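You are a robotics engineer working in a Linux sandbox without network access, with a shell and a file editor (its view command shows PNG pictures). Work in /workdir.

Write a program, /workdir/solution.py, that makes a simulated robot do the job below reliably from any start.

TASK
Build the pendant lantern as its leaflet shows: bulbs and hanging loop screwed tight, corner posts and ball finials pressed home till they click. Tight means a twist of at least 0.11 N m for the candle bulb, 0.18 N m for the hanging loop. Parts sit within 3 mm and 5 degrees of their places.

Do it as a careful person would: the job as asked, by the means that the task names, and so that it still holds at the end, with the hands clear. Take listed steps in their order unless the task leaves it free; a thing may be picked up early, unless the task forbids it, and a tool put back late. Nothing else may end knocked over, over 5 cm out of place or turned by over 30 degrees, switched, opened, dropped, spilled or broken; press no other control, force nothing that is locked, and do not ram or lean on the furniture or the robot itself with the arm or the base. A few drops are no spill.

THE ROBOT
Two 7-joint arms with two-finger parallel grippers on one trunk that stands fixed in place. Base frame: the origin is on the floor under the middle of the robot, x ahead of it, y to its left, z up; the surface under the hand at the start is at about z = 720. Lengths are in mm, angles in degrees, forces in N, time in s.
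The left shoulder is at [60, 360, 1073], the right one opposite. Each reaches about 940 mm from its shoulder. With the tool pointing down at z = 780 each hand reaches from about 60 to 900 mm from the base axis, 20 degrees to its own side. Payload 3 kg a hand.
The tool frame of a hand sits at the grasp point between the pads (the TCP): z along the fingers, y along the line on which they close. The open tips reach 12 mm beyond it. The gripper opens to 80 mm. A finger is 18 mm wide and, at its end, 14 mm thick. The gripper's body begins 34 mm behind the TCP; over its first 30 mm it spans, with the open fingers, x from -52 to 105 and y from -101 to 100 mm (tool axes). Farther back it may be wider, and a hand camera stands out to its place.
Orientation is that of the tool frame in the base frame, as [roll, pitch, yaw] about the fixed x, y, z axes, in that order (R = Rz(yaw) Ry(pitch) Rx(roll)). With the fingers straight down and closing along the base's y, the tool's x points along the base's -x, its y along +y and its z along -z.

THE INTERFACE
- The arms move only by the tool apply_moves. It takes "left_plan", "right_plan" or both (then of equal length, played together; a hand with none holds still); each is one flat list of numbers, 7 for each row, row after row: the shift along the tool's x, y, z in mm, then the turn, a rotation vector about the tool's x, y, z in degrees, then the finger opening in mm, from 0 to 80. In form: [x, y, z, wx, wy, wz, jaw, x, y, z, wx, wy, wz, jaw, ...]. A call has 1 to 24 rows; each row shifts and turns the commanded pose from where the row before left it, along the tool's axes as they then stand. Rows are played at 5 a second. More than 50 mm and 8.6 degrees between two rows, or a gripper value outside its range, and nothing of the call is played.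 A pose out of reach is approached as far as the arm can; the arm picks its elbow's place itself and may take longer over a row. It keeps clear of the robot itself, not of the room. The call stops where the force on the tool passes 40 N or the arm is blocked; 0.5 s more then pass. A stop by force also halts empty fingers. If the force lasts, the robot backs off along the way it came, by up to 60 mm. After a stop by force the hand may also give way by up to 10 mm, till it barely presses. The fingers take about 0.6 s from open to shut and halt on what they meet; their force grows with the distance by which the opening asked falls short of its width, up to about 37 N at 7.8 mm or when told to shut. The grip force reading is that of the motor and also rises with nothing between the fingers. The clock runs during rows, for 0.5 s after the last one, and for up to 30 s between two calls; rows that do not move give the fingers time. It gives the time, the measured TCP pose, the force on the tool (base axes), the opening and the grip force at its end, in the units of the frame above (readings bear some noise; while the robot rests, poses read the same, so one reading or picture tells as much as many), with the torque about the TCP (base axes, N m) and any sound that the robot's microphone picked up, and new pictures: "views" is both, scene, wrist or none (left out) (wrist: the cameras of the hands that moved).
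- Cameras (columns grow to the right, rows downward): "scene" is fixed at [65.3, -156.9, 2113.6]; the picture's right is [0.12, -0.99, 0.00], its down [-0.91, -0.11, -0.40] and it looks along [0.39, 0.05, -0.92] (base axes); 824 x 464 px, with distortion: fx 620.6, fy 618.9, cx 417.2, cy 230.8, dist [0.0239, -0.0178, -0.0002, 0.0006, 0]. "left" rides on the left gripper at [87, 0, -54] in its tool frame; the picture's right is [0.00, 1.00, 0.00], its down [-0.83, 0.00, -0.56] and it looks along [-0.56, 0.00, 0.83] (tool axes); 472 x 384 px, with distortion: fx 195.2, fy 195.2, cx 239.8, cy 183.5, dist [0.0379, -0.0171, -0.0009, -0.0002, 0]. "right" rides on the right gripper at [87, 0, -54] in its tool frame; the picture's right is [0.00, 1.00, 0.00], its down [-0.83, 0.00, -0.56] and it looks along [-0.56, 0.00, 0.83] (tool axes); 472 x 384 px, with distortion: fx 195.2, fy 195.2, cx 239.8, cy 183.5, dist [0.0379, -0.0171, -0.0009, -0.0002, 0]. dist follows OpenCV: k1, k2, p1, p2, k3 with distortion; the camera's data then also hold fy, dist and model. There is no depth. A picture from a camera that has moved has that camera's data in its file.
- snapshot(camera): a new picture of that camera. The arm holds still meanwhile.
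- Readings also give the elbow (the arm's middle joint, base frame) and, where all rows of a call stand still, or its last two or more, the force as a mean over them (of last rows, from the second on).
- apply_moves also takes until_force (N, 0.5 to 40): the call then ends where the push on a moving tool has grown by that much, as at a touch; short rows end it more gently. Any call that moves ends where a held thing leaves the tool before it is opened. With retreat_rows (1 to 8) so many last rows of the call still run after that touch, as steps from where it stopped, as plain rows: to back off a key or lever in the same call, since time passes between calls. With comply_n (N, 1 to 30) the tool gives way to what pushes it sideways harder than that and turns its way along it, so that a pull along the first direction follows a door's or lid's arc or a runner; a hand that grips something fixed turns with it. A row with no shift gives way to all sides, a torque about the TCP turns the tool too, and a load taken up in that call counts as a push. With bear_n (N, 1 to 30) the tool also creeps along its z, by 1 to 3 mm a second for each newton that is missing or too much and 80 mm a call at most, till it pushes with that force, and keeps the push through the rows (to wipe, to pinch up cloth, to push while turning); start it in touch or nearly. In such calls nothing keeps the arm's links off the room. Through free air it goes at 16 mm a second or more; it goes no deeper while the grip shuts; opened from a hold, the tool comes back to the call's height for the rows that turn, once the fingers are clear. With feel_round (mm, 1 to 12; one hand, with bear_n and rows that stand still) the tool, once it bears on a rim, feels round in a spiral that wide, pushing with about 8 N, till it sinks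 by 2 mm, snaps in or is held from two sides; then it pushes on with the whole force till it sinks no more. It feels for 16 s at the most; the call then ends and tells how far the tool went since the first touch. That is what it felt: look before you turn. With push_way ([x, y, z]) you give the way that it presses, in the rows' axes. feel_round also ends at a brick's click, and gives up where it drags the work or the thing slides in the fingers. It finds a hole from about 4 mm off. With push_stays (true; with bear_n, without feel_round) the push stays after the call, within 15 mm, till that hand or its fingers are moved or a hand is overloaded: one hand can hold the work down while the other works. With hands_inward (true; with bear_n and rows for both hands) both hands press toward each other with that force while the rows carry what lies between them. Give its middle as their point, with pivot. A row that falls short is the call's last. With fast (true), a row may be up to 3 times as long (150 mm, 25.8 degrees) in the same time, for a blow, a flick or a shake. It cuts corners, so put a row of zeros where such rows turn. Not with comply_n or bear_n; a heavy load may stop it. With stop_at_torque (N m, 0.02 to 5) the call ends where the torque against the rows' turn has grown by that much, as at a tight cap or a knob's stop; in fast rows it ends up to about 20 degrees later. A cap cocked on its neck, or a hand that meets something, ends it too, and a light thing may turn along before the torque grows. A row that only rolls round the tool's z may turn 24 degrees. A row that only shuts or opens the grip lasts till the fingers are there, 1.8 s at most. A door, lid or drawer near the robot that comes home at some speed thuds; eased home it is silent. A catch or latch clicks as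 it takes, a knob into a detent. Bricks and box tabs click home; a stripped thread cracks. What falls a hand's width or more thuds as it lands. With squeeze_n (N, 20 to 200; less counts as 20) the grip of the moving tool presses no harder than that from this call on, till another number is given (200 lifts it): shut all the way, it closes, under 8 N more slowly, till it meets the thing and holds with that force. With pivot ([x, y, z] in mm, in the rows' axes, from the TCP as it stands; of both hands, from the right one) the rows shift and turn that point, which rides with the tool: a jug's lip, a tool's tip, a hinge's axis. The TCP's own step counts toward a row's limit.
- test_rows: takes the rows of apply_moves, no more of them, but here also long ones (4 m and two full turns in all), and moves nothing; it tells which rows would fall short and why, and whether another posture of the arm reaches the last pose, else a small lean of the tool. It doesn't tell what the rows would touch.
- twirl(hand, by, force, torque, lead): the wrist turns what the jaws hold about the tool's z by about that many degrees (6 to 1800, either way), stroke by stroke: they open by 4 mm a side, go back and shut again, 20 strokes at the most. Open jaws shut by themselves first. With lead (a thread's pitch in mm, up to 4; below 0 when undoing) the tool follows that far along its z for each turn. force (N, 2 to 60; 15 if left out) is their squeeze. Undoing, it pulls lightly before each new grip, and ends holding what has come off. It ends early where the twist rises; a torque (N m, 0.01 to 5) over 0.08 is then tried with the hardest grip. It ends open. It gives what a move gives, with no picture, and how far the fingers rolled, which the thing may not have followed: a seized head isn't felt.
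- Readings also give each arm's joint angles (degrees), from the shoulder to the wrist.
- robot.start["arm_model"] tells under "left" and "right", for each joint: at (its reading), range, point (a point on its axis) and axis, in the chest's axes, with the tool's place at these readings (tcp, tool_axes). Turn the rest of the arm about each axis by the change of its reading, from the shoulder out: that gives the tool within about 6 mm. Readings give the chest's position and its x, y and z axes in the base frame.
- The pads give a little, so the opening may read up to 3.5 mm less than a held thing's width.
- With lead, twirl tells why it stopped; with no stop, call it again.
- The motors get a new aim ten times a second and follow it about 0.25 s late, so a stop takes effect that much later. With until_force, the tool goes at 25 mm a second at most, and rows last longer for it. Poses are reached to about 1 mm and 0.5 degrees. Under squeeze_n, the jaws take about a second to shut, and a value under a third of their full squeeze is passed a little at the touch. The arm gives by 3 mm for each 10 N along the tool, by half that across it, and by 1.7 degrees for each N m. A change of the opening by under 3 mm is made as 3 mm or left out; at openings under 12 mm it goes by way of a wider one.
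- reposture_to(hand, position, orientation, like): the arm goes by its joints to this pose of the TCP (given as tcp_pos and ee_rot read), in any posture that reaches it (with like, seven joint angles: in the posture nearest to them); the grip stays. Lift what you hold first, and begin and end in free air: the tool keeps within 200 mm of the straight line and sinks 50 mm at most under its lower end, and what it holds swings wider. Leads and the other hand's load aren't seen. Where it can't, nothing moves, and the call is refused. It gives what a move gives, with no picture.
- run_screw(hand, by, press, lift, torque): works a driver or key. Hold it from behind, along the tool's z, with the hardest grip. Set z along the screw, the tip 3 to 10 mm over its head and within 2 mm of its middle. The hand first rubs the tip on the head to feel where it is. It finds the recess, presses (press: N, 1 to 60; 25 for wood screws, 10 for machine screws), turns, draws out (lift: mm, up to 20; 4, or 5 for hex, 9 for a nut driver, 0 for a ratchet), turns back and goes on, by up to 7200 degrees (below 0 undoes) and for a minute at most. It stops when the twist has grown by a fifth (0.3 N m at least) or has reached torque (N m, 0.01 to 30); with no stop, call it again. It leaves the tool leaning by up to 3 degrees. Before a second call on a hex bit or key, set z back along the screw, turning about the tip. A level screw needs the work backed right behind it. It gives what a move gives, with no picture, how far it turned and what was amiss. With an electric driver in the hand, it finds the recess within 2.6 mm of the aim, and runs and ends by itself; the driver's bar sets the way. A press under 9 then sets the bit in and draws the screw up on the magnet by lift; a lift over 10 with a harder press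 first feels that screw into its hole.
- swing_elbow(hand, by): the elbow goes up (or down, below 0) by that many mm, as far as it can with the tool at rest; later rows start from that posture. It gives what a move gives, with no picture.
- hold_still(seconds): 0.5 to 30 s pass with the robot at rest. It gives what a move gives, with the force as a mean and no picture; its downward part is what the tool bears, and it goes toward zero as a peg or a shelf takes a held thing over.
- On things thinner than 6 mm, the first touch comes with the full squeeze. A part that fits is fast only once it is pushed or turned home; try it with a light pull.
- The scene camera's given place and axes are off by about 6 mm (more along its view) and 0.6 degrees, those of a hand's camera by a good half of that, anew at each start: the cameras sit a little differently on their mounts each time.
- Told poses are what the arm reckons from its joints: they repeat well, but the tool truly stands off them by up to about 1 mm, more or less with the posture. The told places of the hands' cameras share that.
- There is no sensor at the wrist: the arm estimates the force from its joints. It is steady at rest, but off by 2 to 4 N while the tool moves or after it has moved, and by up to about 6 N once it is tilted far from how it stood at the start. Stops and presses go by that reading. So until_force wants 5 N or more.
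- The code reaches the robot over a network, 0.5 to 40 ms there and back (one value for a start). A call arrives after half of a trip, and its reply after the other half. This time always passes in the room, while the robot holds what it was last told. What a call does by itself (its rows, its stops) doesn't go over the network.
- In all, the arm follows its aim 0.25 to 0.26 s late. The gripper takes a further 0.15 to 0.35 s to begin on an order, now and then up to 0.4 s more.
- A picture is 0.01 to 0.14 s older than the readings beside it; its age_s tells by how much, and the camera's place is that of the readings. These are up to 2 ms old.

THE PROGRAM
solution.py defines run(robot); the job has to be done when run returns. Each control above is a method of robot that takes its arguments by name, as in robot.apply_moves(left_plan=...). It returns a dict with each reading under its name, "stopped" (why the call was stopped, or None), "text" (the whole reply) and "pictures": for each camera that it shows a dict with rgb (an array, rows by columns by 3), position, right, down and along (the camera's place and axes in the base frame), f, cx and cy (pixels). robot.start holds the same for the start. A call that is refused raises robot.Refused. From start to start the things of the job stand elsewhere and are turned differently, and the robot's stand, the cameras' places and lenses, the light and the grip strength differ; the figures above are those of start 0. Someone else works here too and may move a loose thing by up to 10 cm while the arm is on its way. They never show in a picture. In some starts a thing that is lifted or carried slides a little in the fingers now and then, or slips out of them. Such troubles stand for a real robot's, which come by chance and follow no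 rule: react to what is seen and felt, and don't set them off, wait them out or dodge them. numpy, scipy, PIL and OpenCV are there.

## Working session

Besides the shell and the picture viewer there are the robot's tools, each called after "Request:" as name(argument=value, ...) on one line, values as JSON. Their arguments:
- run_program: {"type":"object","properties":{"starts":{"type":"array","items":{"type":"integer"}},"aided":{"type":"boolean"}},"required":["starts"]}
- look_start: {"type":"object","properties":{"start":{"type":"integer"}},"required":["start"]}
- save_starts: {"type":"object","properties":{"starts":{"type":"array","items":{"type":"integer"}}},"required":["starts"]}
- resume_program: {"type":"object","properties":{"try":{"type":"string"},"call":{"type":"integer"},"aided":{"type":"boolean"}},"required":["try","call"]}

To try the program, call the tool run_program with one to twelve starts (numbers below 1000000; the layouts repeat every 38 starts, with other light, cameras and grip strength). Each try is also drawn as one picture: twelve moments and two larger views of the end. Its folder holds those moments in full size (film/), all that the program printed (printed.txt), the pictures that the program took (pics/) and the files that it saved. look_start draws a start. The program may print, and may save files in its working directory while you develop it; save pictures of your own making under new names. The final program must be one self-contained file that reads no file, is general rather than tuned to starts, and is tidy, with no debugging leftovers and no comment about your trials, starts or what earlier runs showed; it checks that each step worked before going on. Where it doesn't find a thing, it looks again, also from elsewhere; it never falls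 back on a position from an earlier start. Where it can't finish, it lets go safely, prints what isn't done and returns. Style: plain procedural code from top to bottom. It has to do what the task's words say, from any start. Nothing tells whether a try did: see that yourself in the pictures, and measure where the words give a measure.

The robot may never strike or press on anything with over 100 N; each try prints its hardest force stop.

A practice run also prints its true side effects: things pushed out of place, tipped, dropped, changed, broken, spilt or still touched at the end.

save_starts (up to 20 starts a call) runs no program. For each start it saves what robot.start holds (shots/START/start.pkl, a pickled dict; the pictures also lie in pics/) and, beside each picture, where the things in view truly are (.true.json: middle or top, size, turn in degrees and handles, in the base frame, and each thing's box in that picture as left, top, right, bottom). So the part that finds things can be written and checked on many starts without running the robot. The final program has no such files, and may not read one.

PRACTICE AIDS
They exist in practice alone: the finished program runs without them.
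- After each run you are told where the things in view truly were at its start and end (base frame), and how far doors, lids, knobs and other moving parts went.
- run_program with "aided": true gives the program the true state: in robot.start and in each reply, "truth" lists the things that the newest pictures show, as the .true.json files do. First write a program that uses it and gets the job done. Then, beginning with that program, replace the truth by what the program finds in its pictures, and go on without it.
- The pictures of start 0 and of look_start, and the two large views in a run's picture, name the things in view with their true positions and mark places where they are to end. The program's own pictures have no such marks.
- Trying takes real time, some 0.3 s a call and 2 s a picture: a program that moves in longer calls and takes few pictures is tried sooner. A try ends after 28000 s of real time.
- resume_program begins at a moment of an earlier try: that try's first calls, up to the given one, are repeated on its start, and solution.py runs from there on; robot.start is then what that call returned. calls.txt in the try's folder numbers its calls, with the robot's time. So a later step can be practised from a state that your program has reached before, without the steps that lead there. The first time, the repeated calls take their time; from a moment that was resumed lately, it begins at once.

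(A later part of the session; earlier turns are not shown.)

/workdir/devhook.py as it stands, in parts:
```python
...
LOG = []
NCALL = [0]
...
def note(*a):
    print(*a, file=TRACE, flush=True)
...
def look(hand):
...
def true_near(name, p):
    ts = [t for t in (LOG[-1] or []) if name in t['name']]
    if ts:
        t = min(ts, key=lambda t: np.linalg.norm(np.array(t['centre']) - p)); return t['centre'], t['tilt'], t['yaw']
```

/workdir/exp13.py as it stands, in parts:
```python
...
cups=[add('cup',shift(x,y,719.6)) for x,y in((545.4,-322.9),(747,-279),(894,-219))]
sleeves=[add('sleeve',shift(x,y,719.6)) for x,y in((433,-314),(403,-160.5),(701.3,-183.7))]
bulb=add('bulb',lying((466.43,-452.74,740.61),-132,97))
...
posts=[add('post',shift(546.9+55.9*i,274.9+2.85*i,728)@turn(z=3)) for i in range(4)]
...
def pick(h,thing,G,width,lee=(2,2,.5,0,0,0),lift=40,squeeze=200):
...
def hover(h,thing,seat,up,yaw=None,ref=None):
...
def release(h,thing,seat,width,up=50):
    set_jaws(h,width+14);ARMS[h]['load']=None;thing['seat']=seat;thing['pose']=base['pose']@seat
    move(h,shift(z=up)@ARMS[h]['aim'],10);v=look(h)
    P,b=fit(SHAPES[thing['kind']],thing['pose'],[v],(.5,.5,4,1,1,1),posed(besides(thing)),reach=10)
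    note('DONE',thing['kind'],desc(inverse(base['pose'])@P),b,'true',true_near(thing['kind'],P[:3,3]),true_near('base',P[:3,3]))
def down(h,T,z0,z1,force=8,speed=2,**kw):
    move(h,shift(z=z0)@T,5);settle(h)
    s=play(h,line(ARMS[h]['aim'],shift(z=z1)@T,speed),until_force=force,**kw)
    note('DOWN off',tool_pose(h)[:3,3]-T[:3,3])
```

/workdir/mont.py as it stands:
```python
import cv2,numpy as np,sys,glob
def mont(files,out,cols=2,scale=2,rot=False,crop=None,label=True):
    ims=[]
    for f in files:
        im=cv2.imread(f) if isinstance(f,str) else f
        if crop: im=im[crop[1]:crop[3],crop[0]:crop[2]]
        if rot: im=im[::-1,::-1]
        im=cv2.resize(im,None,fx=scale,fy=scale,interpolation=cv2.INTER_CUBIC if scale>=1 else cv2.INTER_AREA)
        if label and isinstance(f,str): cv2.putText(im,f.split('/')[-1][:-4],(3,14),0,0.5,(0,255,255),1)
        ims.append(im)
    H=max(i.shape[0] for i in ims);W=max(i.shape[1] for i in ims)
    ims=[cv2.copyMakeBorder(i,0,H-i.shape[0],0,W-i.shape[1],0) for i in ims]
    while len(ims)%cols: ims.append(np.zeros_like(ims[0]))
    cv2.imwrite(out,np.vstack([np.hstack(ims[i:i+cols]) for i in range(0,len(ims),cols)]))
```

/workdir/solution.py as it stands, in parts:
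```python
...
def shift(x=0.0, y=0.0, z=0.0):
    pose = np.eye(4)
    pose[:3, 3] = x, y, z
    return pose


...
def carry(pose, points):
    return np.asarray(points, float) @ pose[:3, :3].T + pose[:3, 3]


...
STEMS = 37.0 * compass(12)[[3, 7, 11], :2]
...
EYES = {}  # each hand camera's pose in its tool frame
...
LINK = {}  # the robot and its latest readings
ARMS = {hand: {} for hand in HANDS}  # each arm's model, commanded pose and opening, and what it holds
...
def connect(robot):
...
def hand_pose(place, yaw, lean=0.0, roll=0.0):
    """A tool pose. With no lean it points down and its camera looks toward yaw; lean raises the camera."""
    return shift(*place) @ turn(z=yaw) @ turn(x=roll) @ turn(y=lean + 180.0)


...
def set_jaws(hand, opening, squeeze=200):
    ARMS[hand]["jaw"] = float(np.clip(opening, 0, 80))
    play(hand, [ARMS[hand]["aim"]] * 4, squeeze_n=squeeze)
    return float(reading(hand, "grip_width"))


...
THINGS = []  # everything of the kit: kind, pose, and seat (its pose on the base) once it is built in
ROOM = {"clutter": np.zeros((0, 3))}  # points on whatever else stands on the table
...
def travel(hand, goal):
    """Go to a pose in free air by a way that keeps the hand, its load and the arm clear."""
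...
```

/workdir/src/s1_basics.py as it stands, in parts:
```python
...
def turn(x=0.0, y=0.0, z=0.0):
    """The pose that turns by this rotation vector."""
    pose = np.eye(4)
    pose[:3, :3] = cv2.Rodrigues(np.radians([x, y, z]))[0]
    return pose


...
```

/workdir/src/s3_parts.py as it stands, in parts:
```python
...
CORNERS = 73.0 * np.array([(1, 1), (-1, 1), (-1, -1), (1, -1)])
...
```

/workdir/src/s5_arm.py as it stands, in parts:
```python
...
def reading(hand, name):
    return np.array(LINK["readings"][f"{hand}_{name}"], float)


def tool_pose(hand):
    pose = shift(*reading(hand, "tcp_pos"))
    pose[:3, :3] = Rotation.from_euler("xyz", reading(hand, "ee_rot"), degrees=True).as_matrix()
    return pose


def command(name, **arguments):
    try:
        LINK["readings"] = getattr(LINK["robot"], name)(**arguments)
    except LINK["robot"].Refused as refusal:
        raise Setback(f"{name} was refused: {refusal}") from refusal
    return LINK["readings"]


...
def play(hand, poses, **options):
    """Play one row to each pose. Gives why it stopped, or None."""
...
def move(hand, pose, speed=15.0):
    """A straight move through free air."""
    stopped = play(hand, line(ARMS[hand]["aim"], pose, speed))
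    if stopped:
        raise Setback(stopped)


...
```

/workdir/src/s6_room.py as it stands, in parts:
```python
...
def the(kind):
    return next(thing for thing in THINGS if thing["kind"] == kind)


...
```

```bash
cd /workdir && cat runs/005_start13/trace.txt | cut -c1-230; head -5 runs/005_start13/calls.txt | cut -c1-200
```

```text
#1 t3 l 10  [ 449.9  470.2 1080.2] [ 0.1 -0.1  0. ] F [ 0.8  0.2 -0.2] w 80.0 0.0 q [ -4 -26 -11 143  -5  62 -11]  
#2 t6 r 13  [ 544.5 -323.4  783.8] [89.9  0.   0.3] F [-0.6  0.9 -1. ] w 60.0 0.0 q [ -3  24   6 138  -8  19 -80]  
#3 t6 r 1  [ 544.5 -323.4  783.9] [89.9  0.   0.2] F [-0.4  0.9 -0.7] w 60.0 0.1 q [ -3  24   6 138  -8  19 -80]  
#4 look 0 ['<module>', 'run', 'pick']
PICK cup [ 545.4 -322.9  719.6] tilt 0.0 dir 0 yaw 0.0 -> [ 545.4 -322.9  719.6] tilt 0.0 dir 0 yaw 0.0 0.0
#5 t7 r 2  [ 546.  -323.3  758.6] [89.9 -0.1 -0.4] F [-0.6 -0.9  2.4] w 60.0 0.2 q [ -2  28   5 137  -9  15 -79]  
#6 t9 r 4  [ 546.4 -322.6  734.1] [89.9 -0.1 -0.4] F [-0.4 -1.3  0.6] w 60.0 0.1 q [ -1  32   4 136 -10  12 -78]  
#7 t10 r 1  [ 546.3 -322.7  734.2] [89.9 -0.1 -0.4] F [-0.3 -1.4  0.4] w 60.0 0.0 q [ -1  32   4 136 -10  12 -78]  
#8 t11 r 4 {'squeeze_n': 200} [ 546.3 -322.7  734.2] [89.9 -0.1 -0.4] F [-0.4 -1.4  0.5] w 0.0 20.7 q [ -1  32   4 136 -10  12 -78]  
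#9 t13 r 5  [ 545.7 -322.9  773.4] [89.9  0.   0.3] F [ 0.1 -0.7  0.3] w 0.0 20.3 q [ -3  25   6 138  -9  18 -79]  
#10 t16 r 14  [ 551.  -186.8  838.4] [60.4  0.1 -0.5] F [ 0.1 -0.5  0.7] w 0.0 20.1 q [  9  19   9 133  -8  28 -35]  
#11 t17 r 1  [ 551.  -186.8  838.5] [60.4  0.1 -0.5] F [ 0.1 -0.3  0.7] w 0.0 20.4 q [  9  19   9 133  -8  28 -35]  
#12 look 1 ['<module>', 'run', 'hover']
HOVER base [ 533.7 -153.7  719.4] tilt 0.0 dir -56 yaw 87.2 0.9065656565656566 held moved [-0.  0. -0.] [-0. -0. -0.] 0.02857142857142857 mid [ 550.9 -187.   830. ] true ([455.0, -354.0, 726.0], 0, 114.0)
#13 t18 r 3  [ 550.7 -186.3  827.1] [59.9  0.1 -0.5] F [-0.6  0.1  0.3] w 0.0 20.6 q [ 10  20   9 133  -8  26 -34]  
#14 t19 r 1  [ 550.7 -186.3  827.2] [59.9  0.1 -0.5] F [-0.7  0.   0.2] w 0.0 20.7 q [ 10  20   9 133  -8  26 -34]  
#15 t20 r 19 {'until_force': 8} [ 550.3 -186.6  822.6] [59.9  0.2 -0.4] F [-1.4  0.2 -0.1] w 0.0 20.5 q [ 10  21   9 133  -8  26 -34] stopped in row 3 (right hand): the force on the tool changed by as much as was asked; the comman
DOWN off [-0.4 -0.1 66.6]
#16 t22 r 4 {'squeeze_n': 200} [ 550.7 -186.5  822.3] [59.9  0.1 -0.4] F [-0.9  1.1  2.3] w 54.4 0.1 q [ 10  21   9 133  -8  26 -34]  
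#17 t24 r 9  [ 551.2 -186.3  912.3] [59.9  0.1 -0.4] F [-1.1 -0.5  0.2] w 54.4 0.1 q [  8   9  11 133  -4  38 -38]  
#18 t25 r 1  [ 551.  -186.4  912.4] [59.9  0.1 -0.4] F [-1.4 -0.3  0.6] w 54.4 0.0 q [  8   9  11 133  -4  38 -38]  
#19 look 2 ['<module>', 'run', 'release']
DONE cup [-31.9 -18.6  24.5] tilt 0.0 dir 132 yaw -117.1 0.11320754716981132 true ([455.0, -354.0, 726.0], 0, 114.0) ([534.0, -154.0, 765.0], 0, 87.0)
#20 t28 r 9  [ 432.6 -314.6  814.6] [ 0.  -0.   0.3] F [0.9 0.7 0.7] w 44.4 0.1 q [  6   7   1 160   0  13   6]  
#21 t28 r 1  [ 432.9 -314.5  814.8] [ 0.1 -0.   0.2] F [0.8 0.7 0.7] w 44.4 0.1 q [  6   7   1 160   0  13   6]  
#22 look 3 ['<module>', 'run', 'pick']
PICK sleeve [ 433.  -314.   719.6] tilt 0.0 dir 0 yaw 0.0 -> [ 432.8 -314.3  719.6] tilt 0.0 dir -120 yaw 0.0 0.9669421487603306
#23 t29 r 2  [ 432.5 -313.8  789.1] [ 0.1 -0.   0.2] F [-1.4  0.6  0.3] w 44.4 0.0 q [  6  12   1 159   0   8   7]  
#24 t31 r 4  [ 432.8 -314.3  764.8] [ 0.1 -0.   0.2] F [-1.4  0.3  1.2] w 44.4 0.0 q [  6  18   1 158   0   4   7]  
#25 t31 r 1  [ 432.9 -314.3  765. ] [ 0.1 -0.   0.2] F [-1.4  0.2  1.1] w 44.4 0.0 q [  6  18   1 158   0   4   7]  
#26 t33 r 4 {'squeeze_n': 200} [ 432.9 -314.3  765. ] [ 0.1 -0.   0.2] F [-1.5  0.2  1.2] w 24.2 26.0 q [  6  18   1 158   0   4   7]  
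#27 t35 r 6  [ 432.5 -313.8  804.4] [ 0.1 -0.   0.2] F [-0.9 -0.4 -0.1] w 24.2 26.2 q [  6   9   1 160   0  11   7]  
#28 t39 r 16  [ 551.  -186.3  868.9] [59.8 -0.1  0.1] F [-1.3 -0.2  0. ] w 24.2 26.1 q [ 12  15   8 133  -3  32 -38]  
#29 t39 r 1  [ 551.  -186.3  869. ] [59.8 -0.1  0.1] F [-1.2 -0.2 -0.1] w 24.2 26.3 q [ 12  15   8 133  -3  32 -38]  
#30 look 4 ['<module>', 'run', 'hover']
HOVER base [ 533.9 -153.6  719.3] tilt 0.0 dir -174 yaw 87.2 0.8966346153846154 held moved [-0.5  0.1 -0. ] [ 0.1 -0.2 -0. ] 0.8977272727272727 mid [ 551.2 -186.   851.1] true ([551.0, -186.0, 852.0], 0, 142.0)
#31 t41 r 3  [ 550.9 -186.5  858. ] [59.8 -0.1  0.1] F [-0.3  0.5  2.5] w 24.2 25.6 q [ 12  16   7 133  -4  31 -38]  
#32 t41 r 1  [ 550.8 -186.5  858.2] [59.8 -0.1  0.1] F [-0.2  0.5  2.6] w 24.2 26.3 q [ 12  16   7 133  -4  31 -38]  
#33 t45 r 16 {'until_force': 8} [ 550.6 -186.6  795.6] [60.3  0.4  0.2] F [-0.9  0.   1.9] w 24.2 25.6 q [ 13  25   6 132  -6  24 -36]  
DOWN off [-0.1  0.1 -3.2]
#34 t47 r 4 {'squeeze_n': 200} [ 550.6 -186.6  795.6] [60.3  0.4  0.2] F [-0.9  0.1  2. ] w 38.2 0.0 q [ 13  25   6 132  -6  24 -36]  
#35 t48 r 5  [ 550.7 -187.   845.1] [60.2  0.4  0.2] F [-1.5 -0.2 -0.3] w 38.2 0.0 q [ 12  18   7 133  -5  30 -37]  
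#36 t49 r 1  [ 550.8 -186.9  845. ] [60.3  0.4  0.2] F [-1.5 -0.1 -0.4] w 38.2 0.1 q [ 12  18   7 133  -5  30 -37]  
#37 look 5 ['<module>', 'run', 'release']
DONE sleeve [-32.2 -18.5  34. ] tilt 0.1 dir -179 yaw -27.3 0.7833333333333333 true ([550.0, -187.0, 769.0], 0, 144.0) ([534.0, -154.0, 765.0], 0, 87.0)
#38 t54 r 24  [ 449.5 -436.4  796.5] [-93.8  36.   -0.2] F [-0.8 -1.1  0.1] w 52.2 0.0 q [-10  18 -11 144  56  47  24]  
#39 t56 r 7  [ 424.1 -499.1  783.7] [-132.3   44.7   -0.1] F [-0.3 -1.1 -1.7] w 52.2 0.0 q [-20  19 -13 149  89  48  18]  
#40 t57 r 1  [ 424.2 -499.   783.7] [-132.2   44.7   -0.1] F [-0.3 -1.2 -1.7] w 52.2 0.1 q [-20  19 -13 149  88  48  18]  
#41 look 6 ['<module>', 'run', 'pick']
PICK bulb [ 466.4 -452.7  740.6] tilt 97.0 dir -132 yaw 48.0 -> [ 466.9 -452.2  740.7] tilt 97.0 dir -132 yaw 48.1 0.8155339805825242
#42 t58 r 2  [ 437.1 -484.5  762.1] [-132.2   44.7   -0.1] F [-1.1 -0.6 -1.3] w 52.2 0.1 q [-19  23 -11 147  94  47  15]  
#43 t59 r 4  [ 438.1 -483.7  737.5] [-132.1   45.3   -0.1] F [-0.4 -1.  -0.5] w 52.2 0.1 q [-18  28 -12 144  97  49  12]  
#44 t60 r 1  [ 437.9 -483.9  737.6] [-132.1   45.2   -0.1] F [-0.4 -0.9 -0.4] w 52.2 0.1 q [-18  28 -12 144  97  49  12]  
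#45 t62 r 4 {'squeeze_n': 200} [ 438.  -483.9  737.6] [-132.1   45.2   -0.1] F [-0.3 -0.9 -0.4] w 30.0 25.9 q [-18  28 -12 144  97  49  12]  
#46 t64 r 6  [ 437.8 -484.5  777.7] [-132.1   45.2   -0.1] F [-0.1 -2.5 -1.7] w 30.0 26.0 q [-17  20 -12 148  92  48  17]  
1 2.6 s apply_moves
2 5.7 s apply_moves
3 6.5 s apply_moves
4 6.5 s snapshot
5 7.4 s apply_moves
```

```bash
cd /workdir && cat >> devhook.py <<'EOF'
def checkpoint(name=''):
    pickle.dump(dict(THINGS=THINGS, EYES=EYES, ARMS=ARMS, ROOM=ROOM, n=NCALL[0]), open('state_%d.pkl' % NCALL[0], 'wb'))
    note('CHECKPOINT', NCALL[0], name)
def restore(robot):
    import base64, zlib
    s = pickle.loads(zlib.decompress(base64.b64decode(STATE)))
    THINGS[:] = s['THINGS']; EYES.update(s['EYES']); ARMS.update(s['ARMS']); ROOM.update(s['ROOM']); NCALL[0] = s['n']
    LINK.update(robot=robot, readings=robot.start)
    if 'right_tcp_pos' not in robot.start:
        LINK['readings'] = robot.hold_still(seconds=0.5); NCALL[0] += 1
EOF
cat > mk.sh <<'EOF'
#!/bin/bash
# usage: mk.sh [state.pkl|-] extra files...
cd /workdir
st=$1; shift
cat src/s*.py > solution.py
if [ "$st" != "-" ]; then python3 -c "
import base64,zlib,sys
print('STATE=%r'%base64.b64encode(zlib.compress(open('$st','rb').read())))" >> solution.py; fi
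cat devhook.py "$@" >> solution.py
python3 -m py_compile solution.py
EOF
chmod +x mk.sh
cat > exp.py <<'EOF'
def run(robot):
    connect(robot);h='right'
    travel('left',hand_pose((450,470,1080),0))
    S=shift(*STEMS[1])
    ARMS[h]['jaw']=60
    travel(h,hand_pose((545.4,-322.9,783.5),90));look(h)
    c=true_near('cup',np.array((545,-322,726)))[0]
    cups[0]['pose']=shift(c[0],c[1],719.6)
    pick(h,cups[0],hand_pose((c[0],c[1],733.5),-60),40)
    seat,T=hover(h,cups[0],S@shift(z=22),83,yaw=60)
    down(h,T,71,-3,speed=4);release(h,cups[0],seat,40,90)
    pick(h,sleeves[0],hand_pose((433,-314,765),0),24)
    seat,T=hover(h,sleeves[0],S@shift(z=34),70,yaw=60)
    down(h,T,59,-3,speed=4);release(h,sleeves[0],seat,24)
    checkpoint()
    pick(h,bulb,hand_pose(carry(bulb['pose'],(0,0,42)),-132,45)@shift(z=-3),32,lee=(2,2,.5,.5,.5,3))
    checkpoint()
    seat,T=hover(h,bulb,S@shift(z=90),10,yaw=60)
    checkpoint()
    down(h,T,3,-20,speed=2,force=6)
    look(h);note(true_near('bulb',T[:3,3]))
    checkpoint()
    set_jaws(h,50);look(h);note(true_near('bulb',T[:3,3]))
    checkpoint()
EOF
./mk.sh - exp13.py exp.py
```

```text
(no output)
```

Request:
run_program(starts=[13], aided=true)

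```text
start 13: the program ran to its end; ended at 96 s after 63 calls; force stops 0; side effects: none; picture: runs/006_start13/film.png
truly, at the start (base frame, mm): lantern base middle [534.0, -154.0, 765.0], turned 87.0 degrees; drip cup middle [894.0, -219.0, 726.0], turned 43.0 degrees; candle sleeve middle [701.0, -183.0, 747.0], turned 119.0 degrees; drip cup middle [546.0, -322.0, 726.0], turned 114.0 degrees; candle sleeve middle [403.0, -160.0, 747.0], turned 94.0 degrees; drip cup middle [747.0, -279.0, 726.0], turned -48.0 degrees; candle sleeve middle [433.0, -314.0, 747.0], turned 83.0 degrees; lantern roof middle [639.0, 89.0, 756.0], turned -63.0 degrees; crown collar middle [714.0, -122.0, 726.0], turned 58.0 degrees; candle bulb middle [747.0, -450.0, 736.0], turned -144.0 degrees; candle bulb middle [400.0, -238.0, 736.0], turned -122.0 degrees; candle bulb middle [440.0, -482.0, 736.0], turned 155.0 degrees; corner post middle [547.0, 274.0, 825.0], turned -87.0 degrees; ball finial middle [431.0, 90.0, 729.0], turned -100.0 degrees; corner post middle [603.0, 277.0, 825.0], turned -87.0 degrees; ball finial middle [470.0, 34.0, 729.0], turned 123.0 degrees
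truly, at the end (base frame, mm): lantern base middle [534.0, -154.0, 765.0], turned 87.0 degrees; drip cup middle [894.0, -219.0, 726.0], turned 43.0 degrees; candle sleeve middle [701.0, -183.0, 747.0], turned 119.0 degrees; drip cup middle [551.0, -186.0, 748.0], turned -126.0 degrees; candle sleeve middle [403.0, -160.0, 747.0], turned 94.0 degrees; drip cup middle [747.0, -279.0, 726.0], turned -48.0 degrees; candle sleeve middle [550.0, -187.0, 781.0], turned 142.0 degrees; lantern roof middle [639.0, 89.0, 756.0], turned -63.0 degrees; crown collar middle [714.0, -122.0, 726.0], turned 58.0 degrees; candle bulb middle [747.0, -450.0, 736.0], turned -144.0 degrees; candle bulb middle [400.0, -238.0, 736.0], turned -122.0 degrees; candle bulb middle [551.0, -187.0, 844.0], turned -96.0 degrees; corner post middle [547.0, 274.0, 825.0], turned -87.0 degrees; ball finial middle [431.0, 90.0, 729.0], turned -100.0 degrees; corner post middle [603.0, 277.0, 825.0], turned -87.0 degrees; ball finial middle [470.0, 34.0, 729.0], turned 123.0 degrees
```

```bash
cd /workdir && cat runs/006_start13/trace.txt | grep -v ' r 1  ' | sed 's/ q \[[^]]*\]//' | cut -c1-200 | sed -n '5,22p;38,80p'; ls runs/006_start13 runs/006_start13/pics | tr '\n' ' '; python3 -c "
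from mont import *
f=sorted(glob.glob('runs/006_start13/pics/*right.png'))
mont([f[3],f[4],f[6]]+f[-3:],'v/a.png',cols=3,scale=1.2)"
```

```text
#7 look 1 ['<module>', 'run', 'pick']
PICK cup [ 546.  -322.   719.6] tilt 0.0 dir 0 yaw 0.0 -> [ 545.3 -322.7  719.8] tilt 0.0 dir 113 yaw -0.0 0.9148936170212766
#8 t13 r 2  [ 545.7 -322.5  759. ] [-60.1   0.2   0.3] F [ 0.3 -0.6  1.1] w 60.0 0.0  
#9 t14 r 4  [ 545.8 -322.6  734.3] [-60.1   0.3   0.3] F [-1.5 -0.5  1.7] w 60.0 0.0  
#11 t16 r 4 {'squeeze_n': 200} [ 546.  -322.1  733.8] [-60.1   0.3   0.2] F [-1.7  0.   1.3] w 39.0 26.0  
#12 t18 r 5  [ 544.9 -322.9  773.9] [-60.1   0.2   0.2] F [-0.5 -0.3 -0.9] w 39.0 26.3  
#13 t24 r 24  [ 550.1 -186.9  839.2] [59.8  0.1  0.1] F [ 0.1 -0.7  1.6] w 39.0 26.5  
#15 look 2 ['<module>', 'run', 'hover']
HOVER base [ 533.7 -153.6  719.2] tilt 0.0 dir -43 yaw 87.2 0.8983957219251337 held moved [-0.   0.   0.2] [ 0.2  0.1 -0. ] 0.75 mid [ 550.1 -186.8  831.1] true ([550.0, -186.0, 831.0], 0, -126.0)
#16 t26 r 3  [ 550.6 -187.   826.5] [59.8  0.1  0.1] F [-0.8  0.4  1.5] w 39.0 26.7  
#18 t30 r 19 {'until_force': 8} [ 550.6 -186.5  775.7] [59.8  0.1  0.1] F [-1.3 -0.6  1.8] w 39.0 25.8 stopped in row 15 (right hand): the force on the tool changed by as much as was asked; the comman
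DOWN off [ 0.1  0.2 20.3]
#19 t32 r 4 {'squeeze_n': 200} [ 550.3 -186.8  775.7] [60.3  0.1  0.1] F [-1.7  0.6  0.6] w 54.0 0.1  
#20 t34 r 9  [ 550.  -186.8  866.4] [60.3  0.1  0. ] F [-0.4  0.7  0.3] w 54.0 0.1  
#22 look 3 ['<module>', 'run', 'release']
DONE cup [-31.9 -18.6  24.1] tilt 0.1 dir 147 yaw 32.9 0.7407407407407407 true ([551.0, -186.0, 748.0], 0, -126.0) ([534.0, -154.0, 765.0], 0, 87.0)
#23 t37 r 9  [ 432.9 -313.7  814.5] [ 0.  -0.3  0.1] F [-0.5  0.1  1.3] w 44.0 0.0  
#25 look 4 ['<module>', 'run', 'pick']
CHECKPOINT 40 
#41 t64 r 24  [ 449.7 -437.2  796.6] [-93.5  36.4   0.1] F [-1.6 -1.  -0.3] w 52.2 0.1  
#42 t66 r 7  [ 425.2 -500.2  783. ] [-131.9   45.1   -0.1] F [-1.4  0.1 -1.4] w 52.2 0.0  
#43 t68 r reposture_to  [ 424.3 -499.8  783.5] [-131.9   45.     0.2] F [-0.1 -1.  -0.9] w 52.2 0.1  
#45 look 7 ['<module>', 'run', 'pick']
PICK bulb [ 466.4 -452.7  740.6] tilt 97.0 dir -132 yaw 48.0 -> [ 466.8 -452.2  740.7] tilt 97.0 dir -132 yaw 48.3 0.7961165048543689
#46 t70 r 2  [ 437.3 -484.9  763. ] [-131.9   45.    -0.3] F [-1.4 -2.  -0.7] w 52.2 0.1  
#47 t71 r 4  [ 437.6 -484.6  738. ] [-131.9   45.    -0.3] F [-1.3 -0.7 -0.4] w 52.2 0.1  
#49 t74 r 4 {'squeeze_n': 200} [ 437.7 -484.6  737.8] [-131.9   45.    -0.3] F [-1.2 -0.7 -0.4] w 30.0 25.6  
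#50 t75 r 5  [ 437.6 -485.2  777.5] [-131.8   45.    -0.4] F [-1.8 -1.5 -2. ] w 29.9 26.1  
CHECKPOINT 50 
#51 t82 r 24  [ 609.  -339.5  912.2] [-41.8   2.3  -0.2] F [-0.9 -0.9  1.2] w 29.9 25.6  
#52 t87 r 24  [ 549.3 -190.   862.6] [ 59.7 -51.9   0.2] F [-0.9 -0.5 -2.1] w 29.9 26.0  
#55 look 8 ['<module>', 'run', 'hover']
HOVER base [ 533.4 -153.5  719.5] tilt 0.0 dir -54 yaw 87.2 0.8376383763837638 held moved [0.3 0.  0.2] [0. 0. 0.] 0.08771929824561403 mid [ 550.5 -188.   861.5] true ([551.0, -187.0, 860.0], 1, -97.0
CHECKPOINT 55 
#56 t90 r 2  [ 549.8 -189.2  856.1] [ 59.7 -51.9   0.1] F [-1.1 -2.2 -2.2] w 29.9 26.3  
#58 t92 r 12 {'until_force': 6} [ 549.4 -189.2  847. ] [ 59.8 -51.9  -0. ] F [-1.2 -1.1 -2.5] w 30.0 26.2 stopped in row 6 (right hand): the force on the tool changed by as much as was asked; the comm
DOWN off [ 0.2 -0.8 -6.3]
#60 look 9 ['_run_code', '<module>', 'run']
([551.0, -187.0, 844.0], 0, -96.0)
CHECKPOINT 60 
#61 t95 r 4 {'squeeze_n': 200} [ 549.4 -189.2  847. ] [ 60.3 -52.    0. ] F [-0.7 -2.1 -1.6] w 50.0 0.0  
#63 look 10 ['_run_code', '<module>', 'run']
([551.0, -187.0, 844.0], 0, -96.0)
CHECKPOINT 63 
runs/006_start13: calls.txt film film.png pics pics.pkl printed.txt solution.py state_40.pkl state_50.pkl state_55.pkl state_60.pkl state_63.pkl trace.txt  runs/006_start13/pics: 000_left.json 000_left.png 000_right.json 000_right.png 000_scene.json 000_scene.png 005_right.json 005_right.png 009_right.json 009_right.png 019_right.json 019_right.png 027_right.json 027_right.png 031_right.json 031_right.png 041_right.json 041_right.png 049_right.json 049_right.png 055_right.json 055_right.png 069_right.json 069_right.png 075_right.json 075_right.png 078_right.json 078_right.png 
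```

View /workdir/v/a.png

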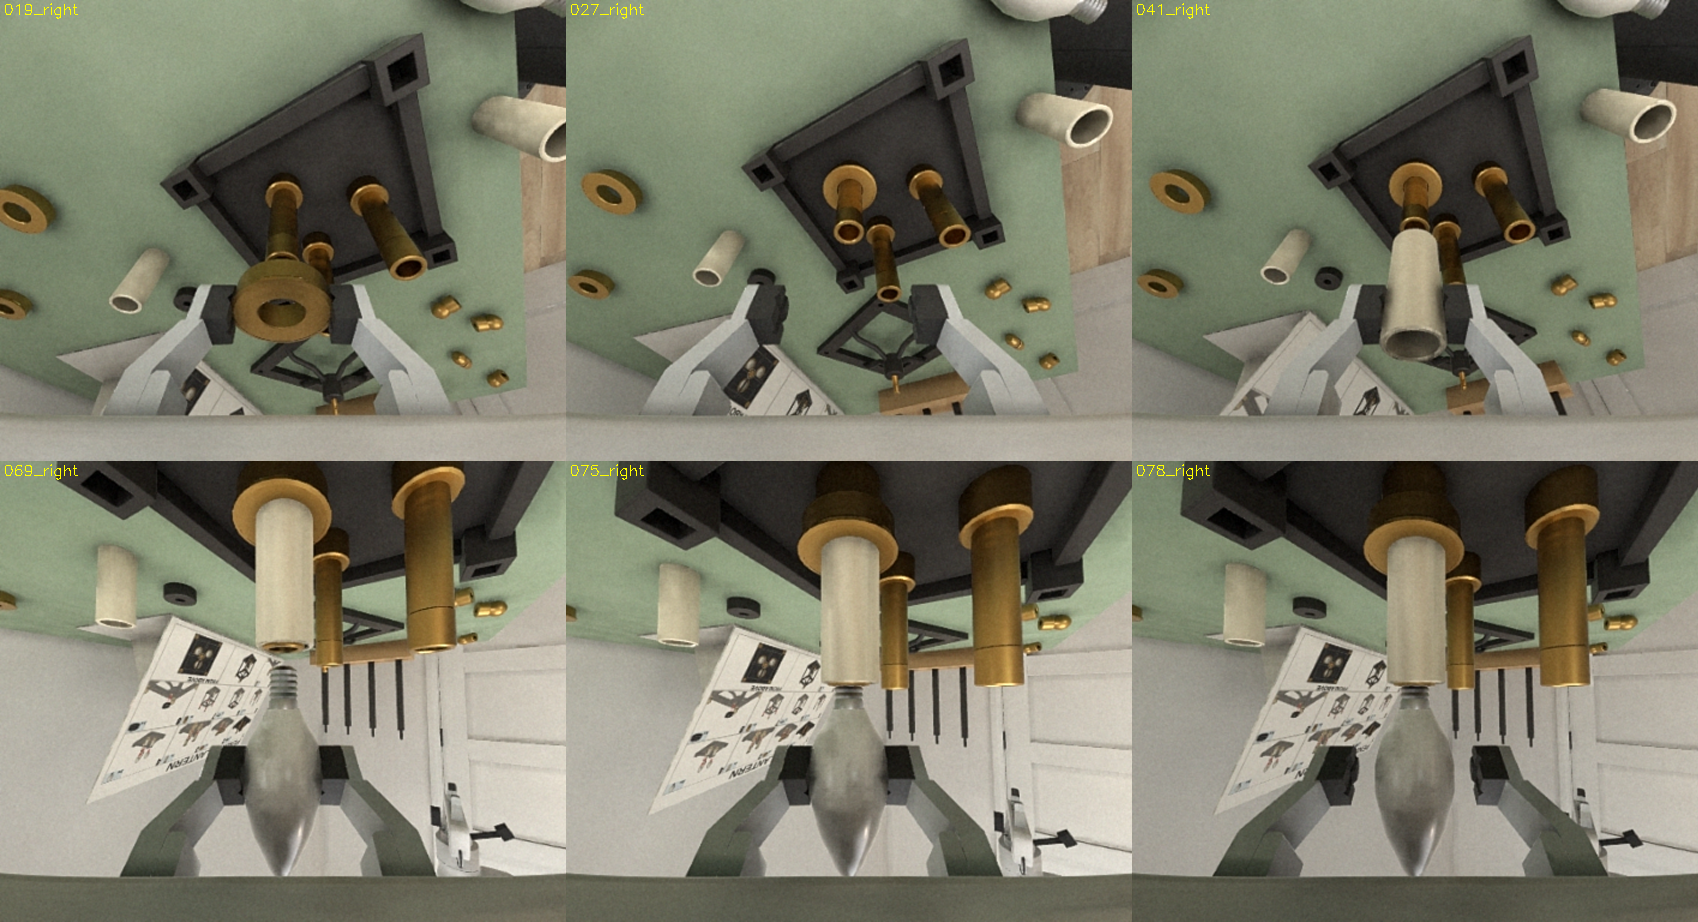

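```bash
cd /workdir && cat > exp.py <<'EOF'
def txt(): 
    t=LINK['readings']['text']
    note('   TEXT',' | '.join(l for l in t.split('\n') if not l.startswith(('left','right_tcp','right_ee','right_joint','right_elbow','chest','time','right_grip','right_finger','truth')))[:600])
def run(robot):
    restore(robot);h='right'
    note(list(robot.start))
    base=the('base');bulb=the('bulb');S=shift(*STEMS[1])
    ARMS[h]['load']=None;bulb['pose']=base['pose']@S@shift(z=82)
    move(h,ARMS[h]['aim']@shift(z=-45))
    G=hand_pose(carry(bulb['pose'],(0,0,54)),30)
    travel(h,shift(z=45)@G);move(h,G,8);v=look(h)
    checkpoint()
    for i in range(12):
        r=command('twirl',hand=h,by=180,force=15,lead=2.5,torque=0.15);txt()
        ARMS[h].update(aim=tool_pose(h),jaw=float(reading(h,'grip_width')))
        look(h);note(true_near('bulb',G[:3,3]),true_near('base',G[:3,3]))
        if r['stopped']: break
EOF
./mk.sh runs/006_start13/state_63.pkl exp13.py exp.py
```

```text
(no output)
```

Request:
resume_program(try="006_start13", call=63, aided=true)

```text
start 13: the program ran to its end; ended at 230 s after 24 calls; force stops 0; side effects: none; picture: runs/007_start13/film.png
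truly, at the start (base frame, mm): lantern base middle [534.0, -154.0, 765.0], turned 87.0 degrees; drip cup middle [894.0, -219.0, 726.0], turned 43.0 degrees; candle sleeve middle [701.0, -183.0, 747.0], turned 119.0 degrees; drip cup middle [546.0, -322.0, 726.0], turned 114.0 degrees; candle sleeve middle [403.0, -160.0, 747.0], turned 94.0 degrees; drip cup middle [747.0, -279.0, 726.0], turned -48.0 degrees; candle sleeve middle [433.0, -314.0, 747.0], turned 83.0 degrees; lantern roof middle [639.0, 89.0, 756.0], turned -63.0 degrees; crown collar middle [714.0, -122.0, 726.0], turned 58.0 degrees; candle bulb middle [747.0, -450.0, 736.0], turned -144.0 degrees; candle bulb middle [400.0, -238.0, 736.0], turned -122.0 degrees; candle bulb middle [440.0, -482.0, 736.0], turned 155.0 degrees; corner post middle [547.0, 274.0, 825.0], turned -87.0 degrees; ball finial middle [431.0, 90.0, 729.0], turned -100.0 degrees; corner post middle [603.0, 277.0, 825.0], turned -87.0 degrees; ball finial middle [470.0, 34.0, 729.0], turned 123.0 degrees
truly, at the end (base frame, mm): lantern base middle [533.0, -154.0, 765.0], turned 87.0 degrees; drip cup middle [894.0, -219.0, 726.0], turned 43.0 degrees; candle sleeve middle [701.0, -183.0, 747.0], turned 119.0 degrees; drip cup middle [551.0, -187.0, 748.0], turned -126.0 degrees; candle sleeve middle [403.0, -160.0, 747.0], turned 94.0 degrees; drip cup middle [747.0, -279.0, 726.0], turned -48.0 degrees; candle sleeve middle [549.0, -188.0, 781.0], turned 142.0 degrees; lantern roof middle [639.0, 89.0, 756.0], turned -63.0 degrees; crown collar middle [714.0, -122.0, 726.0], turned 58.0 degrees; candle bulb middle [747.0, -450.0, 736.0], turned -144.0 degrees; candle bulb middle [400.0, -238.0, 736.0], turned -122.0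 degrees; candle bulb middle [550.0, -187.0, 837.0], turned -91.0 degrees; corner post middle [547.0, 274.0, 825.0], turned -87.0 degrees; ball finial middle [431.0, 90.0, 729.0], turned -100.0 degrees; corner post middle [603.0, 277.0, 825.0], turned -87.0 degrees; ball finial middle [470.0, 34.0, 729.0], turned 123.0 degrees
```

```bash
cd /workdir && cat runs/007_start13/trace.txt | grep -v ' r 1  \|look' | cut -c1-700
```

```text
['stopped', 'text', 'time', 'left_tcp_pos', 'left_ee_rot', 'left_force', 'left_wrist_torque', 'left_grip_width', 'left_finger_force', 'left_joint angles', 'left_elbow', 'right_tcp_pos', 'right_ee_rot', 'right_force', 'right_wrist_torque', 'right_grip_width', 'right_finger_force', 'right_joint angles', 'right_elbow', 'chest position', 'chest axes', 'taken', 'truth', 'pictures', 'arm_model']
#64 t97 r 3  [ 532.  -219.7  874.8] [ 60.1 -51.9   0.2] F [-0.7 -2.  -2. ] w 50.0 0.0 q [-62  48  51 143 -77 -17  -8]  
#65 t100 r 14  [ 551.  -185.9  900.5] [29.9  0.1  0.4] F [-1.7 -0.1  1.3] w 50.0 0.0 q [-49  29  68 131 -39  45  17]  
#66 t103 r reposture_to  [ 550.  -186.3  900.9] [30.2  0.3 -0. ] F [-0.1 -0.4 -0.1] w 50.0 0.0 q [ 20  11   0 133   0  37 -11]  
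#67 t104 r 6  [ 551.2 -186.5  855. ] [29.7 -0.2  0.2] F [-0.3 -1.1  1.3] w 50.0 0.0 q [ 19  16   0 134   0  30 -11]  
CHECKPOINT 69 
#70 t124 r twirl {'by': 180, 'force': 15, 'lead': 2.5, 'torque': 0.15} [ 550.4 -187.1  854.1] [29.7 -0.2 -0.1] F [-0.6 -1.6  0.6] w 47.4 0.1 q [ 33  17 -13 134   8  30 -16]  {'fingers rolled': 180.0, 'strokes': 3}
   TEXT right_force: [-0.6, -1.6, 0.6] | right_mean force: [-0.42, -1.71, 0.53] | right_wrist_torque: [0.21, 0.12, 0.16] | fingers rolled: 180.0 | strokes: 3
([550.0, -187.0, 843.0], 0, 84.0) ([533.0, -154.0, 765.0], 0, 87.0)
#73 t144 r twirl {'by': 180, 'force': 15, 'lead': 2.5, 'torque': 0.15} [ 549.9 -187.1  852.8] [29.6 -0.2 -0.1] F [ 0.5 -1.1  1.5] w 47.4 0.0 q [ 33  17 -13 134   8  30 -16]  {'fingers rolled': 180.0, 'strokes': 3}
   TEXT right_force: [0.5, -1.1, 1.5] | right_mean force: [0.47, -1.03, 1.49] | right_wrist_torque: [0.14, -0.05, 0.0] | fingers rolled: 180.0 | strokes: 3
([550.0, -187.0, 842.0], 0, -97.0) ([533.0, -154.0, 765.0], 0, 87.0)
#76 t163 r twirl {'by': 180, 'force': 15, 'lead': 2.5, 'torque': 0.15} [ 550.3 -187.4  851.7] [29.5 -0.3 -0.2] F [-1.6 -0.4  1. ] w 47.4 0.0 q [ 33  17 -13 134   7  29 -15]  {'fingers rolled': 180.0, 'strokes': 3}
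   TEXT right_force: [-1.6, -0.4, 1.0] | right_mean force: [-1.56, -0.5, 1.07] | right_wrist_torque: [-0.17, 0.01, 0.13] | fingers rolled: 180.0 | strokes: 3
([550.0, -187.0, 841.0], 0, 83.0) ([533.0, -154.0, 765.0], 0, 87.0)
#79 t183 r twirl {'by': 180, 'force': 15, 'lead': 2.5, 'torque': 0.15} [ 549.7 -187.7  850.4] [29.6 -0.1 -0.3] F [-0.6  0.6  1.2] w 47.5 0.0 q [ 33  17 -13 134   7  29 -15]  {'fingers rolled': 180.0, 'strokes': 3}
   TEXT right_force: [-0.6, 0.6, 1.2] | right_mean force: [-0.64, 0.54, 1.2] | right_wrist_torque: [-0.11, 0.0, 0.09] | fingers rolled: 180.0 | strokes: 3
([550.0, -187.0, 839.0], 0, -97.0) ([533.0, -154.0, 765.0], 0, 87.0)
#82 t203 r twirl {'by': 180, 'force': 15, 'lead': 2.5, 'torque': 0.15} [ 550.3 -187.6  849.1] [29.2 -0.2 -0.7] F [ 0.6 -1.2  0.1] w 47.4 0.1 q [ 33  18 -13 134   6  29 -14]  {'fingers rolled': 180.0, 'strokes': 3}
   TEXT right_force: [0.6, -1.2, 0.1] | right_mean force: [0.76, -1.31, 0.1] | right_wrist_torque: [0.08, 0.28, 0.28] | fingers rolled: 180.0 | strokes: 3
([550.0, -187.0, 838.0], 0, 83.0) ([533.0, -154.0, 765.0], 0, 87.0)
#85 t229 r twirl {'by': 180, 'force': 15, 'lead': 2.5, 'torque': 0.15} [ 550.2 -187.3  848.1] [36.8 -0.2 -0.7] F [-0.8 -0.2  0.4] w 47.5 0.1 q [ 31  18 -11 134   5  29 -21] the twist at the wrist rose to the torque asked for {'fingers rolled': 153.0, 'strokes': 4}
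   TEXT right_force: [-0.8, -0.2, 0.4] | right_mean force: [-0.77, -0.16, 0.44] | right_wrist_torque: [0.17, 0.0, 0.27] | fingers rolled: 153.0 | strokes: 4 | stopped: the twist at the wrist rose to the torque asked for
([550.0, -187.0, 837.0], 0, -91.0) ([533.0, -154.0, 765.0], 0, 87.0)
```

```bash
cd /workdir && cat > exp.py <<'EOF'
def txt(): 
    t=LINK['readings']['text']
    note('   TEXT',' | '.join(l for l in t.split('\n') if not l.startswith(('left','right_force','right_tcp','right_ee','right_joint','right_elbow','chest','time','right_grip','right_finger','truth')))[:600])
def run(robot):
    restore(robot);h='right'
    P=the('bulb')['pose'][:3,3]
    for by,tq in ((1400,0.05),(200,0.1),(200,0.15),(200,0.2),(200,0.25),(200,0.3),(200,0.4),(200,0.5),(200,0.7),(200,1.0)):
        r=command('twirl',hand=h,by=by,force=15,lead=2.5,torque=tq);txt()
        ARMS[h].update(aim=tool_pose(h),jaw=float(reading(h,'grip_width')))
        look(h);note(true_near('bulb',P),true_near('base',P))
EOF
./mk.sh runs/007_start13/state_69.pkl exp13.py exp.py; sed -n '60,72p' runs/007_start13/calls.txt
```

```text
60 92.8 s snapshot
61 94.9 s apply_moves
62 95.6 s apply_moves
63 95.7 s snapshot
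64 96.8 s apply_moves
65 100.2 s apply_moves
66 102.8 s reposture_to
67 104.5 s apply_moves
68 105.2 s apply_moves
69 105.3 s snapshot
70 124.2 s twirl
71 124.9 s apply_moves
72 124.9 s snapshot
```

Request:
resume_program(try="007_start13", call=69, aided=true)

```text
start 13: the program ran to its end; ended at 380 s after 30 calls; force stops 0; side effects: none; picture: runs/008_start13/film.png
truly, at the start (base frame, mm): lantern base middle [534.0, -154.0, 765.0], turned 87.0 degrees; drip cup middle [894.0, -219.0, 726.0], turned 43.0 degrees; candle sleeve middle [701.0, -183.0, 747.0], turned 119.0 degrees; drip cup middle [546.0, -322.0, 726.0], turned 114.0 degrees; candle sleeve middle [403.0, -160.0, 747.0], turned 94.0 degrees; drip cup middle [747.0, -279.0, 726.0], turned -48.0 degrees; candle sleeve middle [433.0, -314.0, 747.0], turned 83.0 degrees; lantern roof middle [639.0, 89.0, 756.0], turned -63.0 degrees; crown collar middle [714.0, -122.0, 726.0], turned 58.0 degrees; candle bulb middle [747.0, -450.0, 736.0], turned -144.0 degrees; candle bulb middle [400.0, -238.0, 736.0], turned -122.0 degrees; candle bulb middle [440.0, -482.0, 736.0], turned 155.0 degrees; corner post middle [547.0, 274.0, 825.0], turned -87.0 degrees; ball finial middle [431.0, 90.0, 729.0], turned -100.0 degrees; corner post middle [603.0, 277.0, 825.0], turned -87.0 degrees; ball finial middle [470.0, 34.0, 729.0], turned 123.0 degrees
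truly, at the end (base frame, mm): lantern base middle [532.0, -154.0, 765.0], turned 86.0 degrees; drip cup middle [894.0, -219.0, 726.0], turned 43.0 degrees; candle sleeve middle [701.0, -183.0, 747.0], turned 119.0 degrees; drip cup middle [549.0, -186.0, 748.0], turned -126.0 degrees; candle sleeve middle [403.0, -160.0, 747.0], turned 94.0 degrees; drip cup middle [747.0, -279.0, 726.0], turned -48.0 degrees; candle sleeve middle [547.0, -187.0, 781.0], turned 141.0 degrees; lantern roof middle [639.0, 89.0, 756.0], turned -63.0 degrees; crown collar middle [714.0, -122.0, 726.0], turned 58.0 degrees; candle bulb middle [747.0, -450.0, 736.0], turned -144.0 degrees; candle bulb middle [400.0, -238.0, 736.0], turned -122.0 degrees; candle bulb middle [548.0, -187.0, 837.0], turned -97.0 degrees; corner post middle [547.0, 274.0, 825.0], turned -87.0 degrees; ball finial middle [431.0, 90.0, 729.0], turned -100.0 degrees; corner post middle [603.0, 277.0, 825.0], turned -87.0 degrees; ball finial middle [470.0, 34.0, 729.0], turned 123.0 degrees
```

```bash
cd /workdir && cat runs/008_start13/trace.txt | grep -v ' r 1  \|look' | sed 's/ q \[[^]]*\]//' | cut -c1-300
```

```text
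#70 t175 r twirl {'by': 1400, 'force': 15, 'lead': 2.5, 'torque': 0.05} [ 550.  -187.1  851.3] [ 1.3 -0.5  0. ] F [-0.6  0.9  0.7] w 47.5 0.0  {'fingers rolled': 571.0, 'strokes': 8}
   TEXT right_mean force: [-0.71, 1.13, 0.86] | right_wrist_torque: [-0.05, 0.05, 0.14] | fingers rolled: 571.0 | strokes: 8
([550.0, -187.0, 840.0], 0, 54.0) ([533.0, -154.0, 765.0], 0, 87.0)
#73 t197 r twirl {'by': 200, 'force': 15, 'lead': 2.5, 'torque': 0.1} [ 549.6 -186.9  849.8] [-19.1  -0.4   0.5] F [-0.5 -0.3  0.9] w 47.5 0.0  {'fingers rolled': 200.0, 'strokes': 3}
   TEXT right_mean force: [-0.24, 0.49, 0.69] | right_wrist_torque: [0.03, -0.04, 0.05] | fingers rolled: 200.0 | strokes: 3
([550.0, -187.0, 839.0], 0, -147.0) ([533.0, -154.0, 765.0], 0, 87.0)
#76 t217 r twirl {'by': 200, 'force': 15, 'lead': 2.5, 'torque': 0.15} [ 549.9 -187.5  849.1] [-39.1  -0.2   0.6] F [-0.2 -0.4  1.4] w 47.5 0.1  {'fingers rolled': 200.0, 'strokes': 3}
   TEXT right_mean force: [-0.35, 0.01, 1.4] | right_wrist_torque: [-0.02, 0.14, -0.07] | fingers rolled: 200.0 | strokes: 3
([550.0, -187.0, 837.0], 0, 14.0) ([533.0, -154.0, 765.0], 0, 87.0)
#79 t250 r twirl {'by': 200, 'force': 15, 'lead': 2.5, 'torque': 0.2} [ 550.4 -187.3  849. ] [57.7 -1.1  0.1] F [-0.8  0.4  1. ] w 47.8 0.1 the twist at the wrist rose to the torque asked for {'fingers rolled': 86.0, 'strokes': 4}
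   TEXT right_mean force: [-0.8, 0.68, 1.03] | right_wrist_torque: [0.11, 0.15, -0.07] | fingers rolled: 86.0 | strokes: 4 | stopped: the twist at the wrist rose to the torque asked for
([550.0, -187.0, 837.0], 0, -95.0) ([533.0, -154.0, 765.0], 0, 87.0)
#82 t264 r twirl {'by': 200, 'force': 15, 'lead': 2.5, 'torque': 0.25} [ 550.6 -187.2  848.9] [49.7 -1.2  0.3] F [-0.9 -0.1  1.5] w 46.4 0.1 the twist at the wrist rose to the torque asked for {'fingers rolled': 2.0, 'strokes': 2}
   TEXT right_mean force: [-0.97, -0.01, 1.6] | right_wrist_torque: [0.0, -0.09, -0.07] | fingers rolled: 2.0 | strokes: 2 | stopped: the twist at the wrist rose to the torque asked for
([550.0, -187.0, 837.0], 0, -96.0) ([533.0, -154.0, 765.0], 0, 87.0)
#85 t277 r twirl {'by': 200, 'force': 15, 'lead': 2.5, 'torque': 0.3} [ 550.5 -187.1  848.8] [43.3 -1.3  0.3] F [-2.   0.3  1.7] w 46.7 0.0 the twist at the wrist rose to the torque asked for {'fingers rolled': 2.0, 'strokes': 2}
   TEXT right_mean force: [-1.74, 0.18, 1.7] | right_wrist_torque: [-0.05, 0.15, 0.05] | fingers rolled: 2.0 | strokes: 2 | stopped: the twist at the wrist rose to the torque asked for
([550.0, -187.0, 837.0], 0, -96.0) ([533.0, -154.0, 765.0], 0, 87.0)
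#88 t292 r twirl {'by': 200, 'force': 15, 'lead': 2.5, 'torque': 0.4} [ 550.9 -187.6  848.6] [12.7 -0.9  1.4] F [-0.6 -0.8  0.9] w 47.4 0.1 the twist at the wrist rose to the torque asked for {'fingers rolled': 23.0, 'strokes': 2}
   TEXT right_mean force: [-0.72, -0.62, 0.9] | right_wrist_torque: [0.13, -0.03, 0.05] | fingers rolled: 23.0 | strokes: 2 | stopped: the twist at the wrist rose to the torque asked for
([550.0, -187.0, 837.0], 0, -94.0) ([533.0, -154.0, 765.0], 0, 87.0)
#91 t328 r twirl {'by': 200, 'force': 15, 'lead': 2.5, 'torque': 0.5} [ 548.7 -187.4  848.9] [50.1 -1.5  0.3] F [-0.5 -0.4  1.1] w 47.3 0.1 the twist at the wrist rose to the torque asked for {'fingers rolled': 134.0, 'strokes': 5}
   TEXT right_mean force: [-0.48, -0.28, 1.05] | right_wrist_torque: [0.16, 0.13, 0.01] | fingers rolled: 134.0 | strokes: 5 | stopped: the twist at the wrist rose to the torque asked for
([549.0, -187.0, 837.0], 0, -94.0) ([532.0, -154.0, 765.0], 0, 87.0)
#94 t350 r twirl {'by': 200, 'force': 15, 'lead': 2.5, 'torque': 0.7} [ 548.2 -188.6  849.4] [30.7 -1.3  0.6] F [-1.   1.3  0.8] w 47.8 0.1  {'fingers rolled': 200.0, 'strokes': 3}
   TEXT right_mean force: [-1.34, 1.69, 0.85] | right_wrist_torque: [0.01, 0.09, -0.02] | fingers rolled: 200.0 | strokes: 3
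([549.0, -187.0, 837.0], 0, -98.0) ([532.0, -154.0, 765.0], 0, 87.0)
#97 t380 r twirl {'by': 200, 'force': 15, 'lead': 2.5, 'torque': 1.0} [ 547.5 -187.8  851.6] [42.  -1.   0.5] F [0.7 0.4 2.4] w 47.3 0.1 it turns too hard, or the strokes slip, at about 0.69 N m {'fingers rolled': 159.0, 'strokes': 4}
   TEXT right_mean force: [0.63, 0.5, 2.28] | right_wrist_torque: [-0.12, 0.3, 0.05] | fingers rolled: 159.0 | strokes: 4 | stopped: it turns too hard, or the strokes slip, at about 0.69 N m
([548.0, -187.0, 837.0], 0, -97.0) ([532.0, -154.0, 765.0], 0, 86.0)
```

```bash
cd /workdir && cat >> exp13.py <<'EOF'
def txt(): 
    t=LINK['readings']['text']
    note('   TEXT',' | '.join(l for l in t.split('\n') if not l.startswith(('left_','right_','chest','time','truth')))[:600])
def truths(name): note('TRUTH',[(t['centre'],t['tilt'],t['yaw']) for t in (LOG[-1] or []) if name in t['name']])
EOF
cat > exp.py <<'EOF'
def run(robot):
    connect(robot);h='left'
    travel('right',hand_pose((400,-570,1080),0))
    for i,c in ((0,0),(1,1)):
        p=posts[i]
        pick(h,p,hand_pose(carry(p['pose'],(0,0,166)),3),12,lift=50,lee=(1,1,.5,.5,.5,2))
        seat=shift(*CORNERS[c],30.3)@turn(z=-90)
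        seat,T=hover(h,p,seat,12)
        checkpoint()
        down(h,T,3,-30,speed=2,force=6);txt()
        look(h);truths('post')
        checkpoint()
        if i==0:
            set_jaws(h,30);look(h);truths('post');set_jaws(h,0)
        for k in range(10):
            s=play(h,[shift(z=-1.5)@ARMS[h]['aim']]*3);txt()
            if s or reading(h,'force')[2]>32: break
        release(h,p,seat@shift(z=-20),12);truths('post')
        checkpoint()
EOF
./mk.sh - exp13.py exp.py
```

```text
(no output)
```

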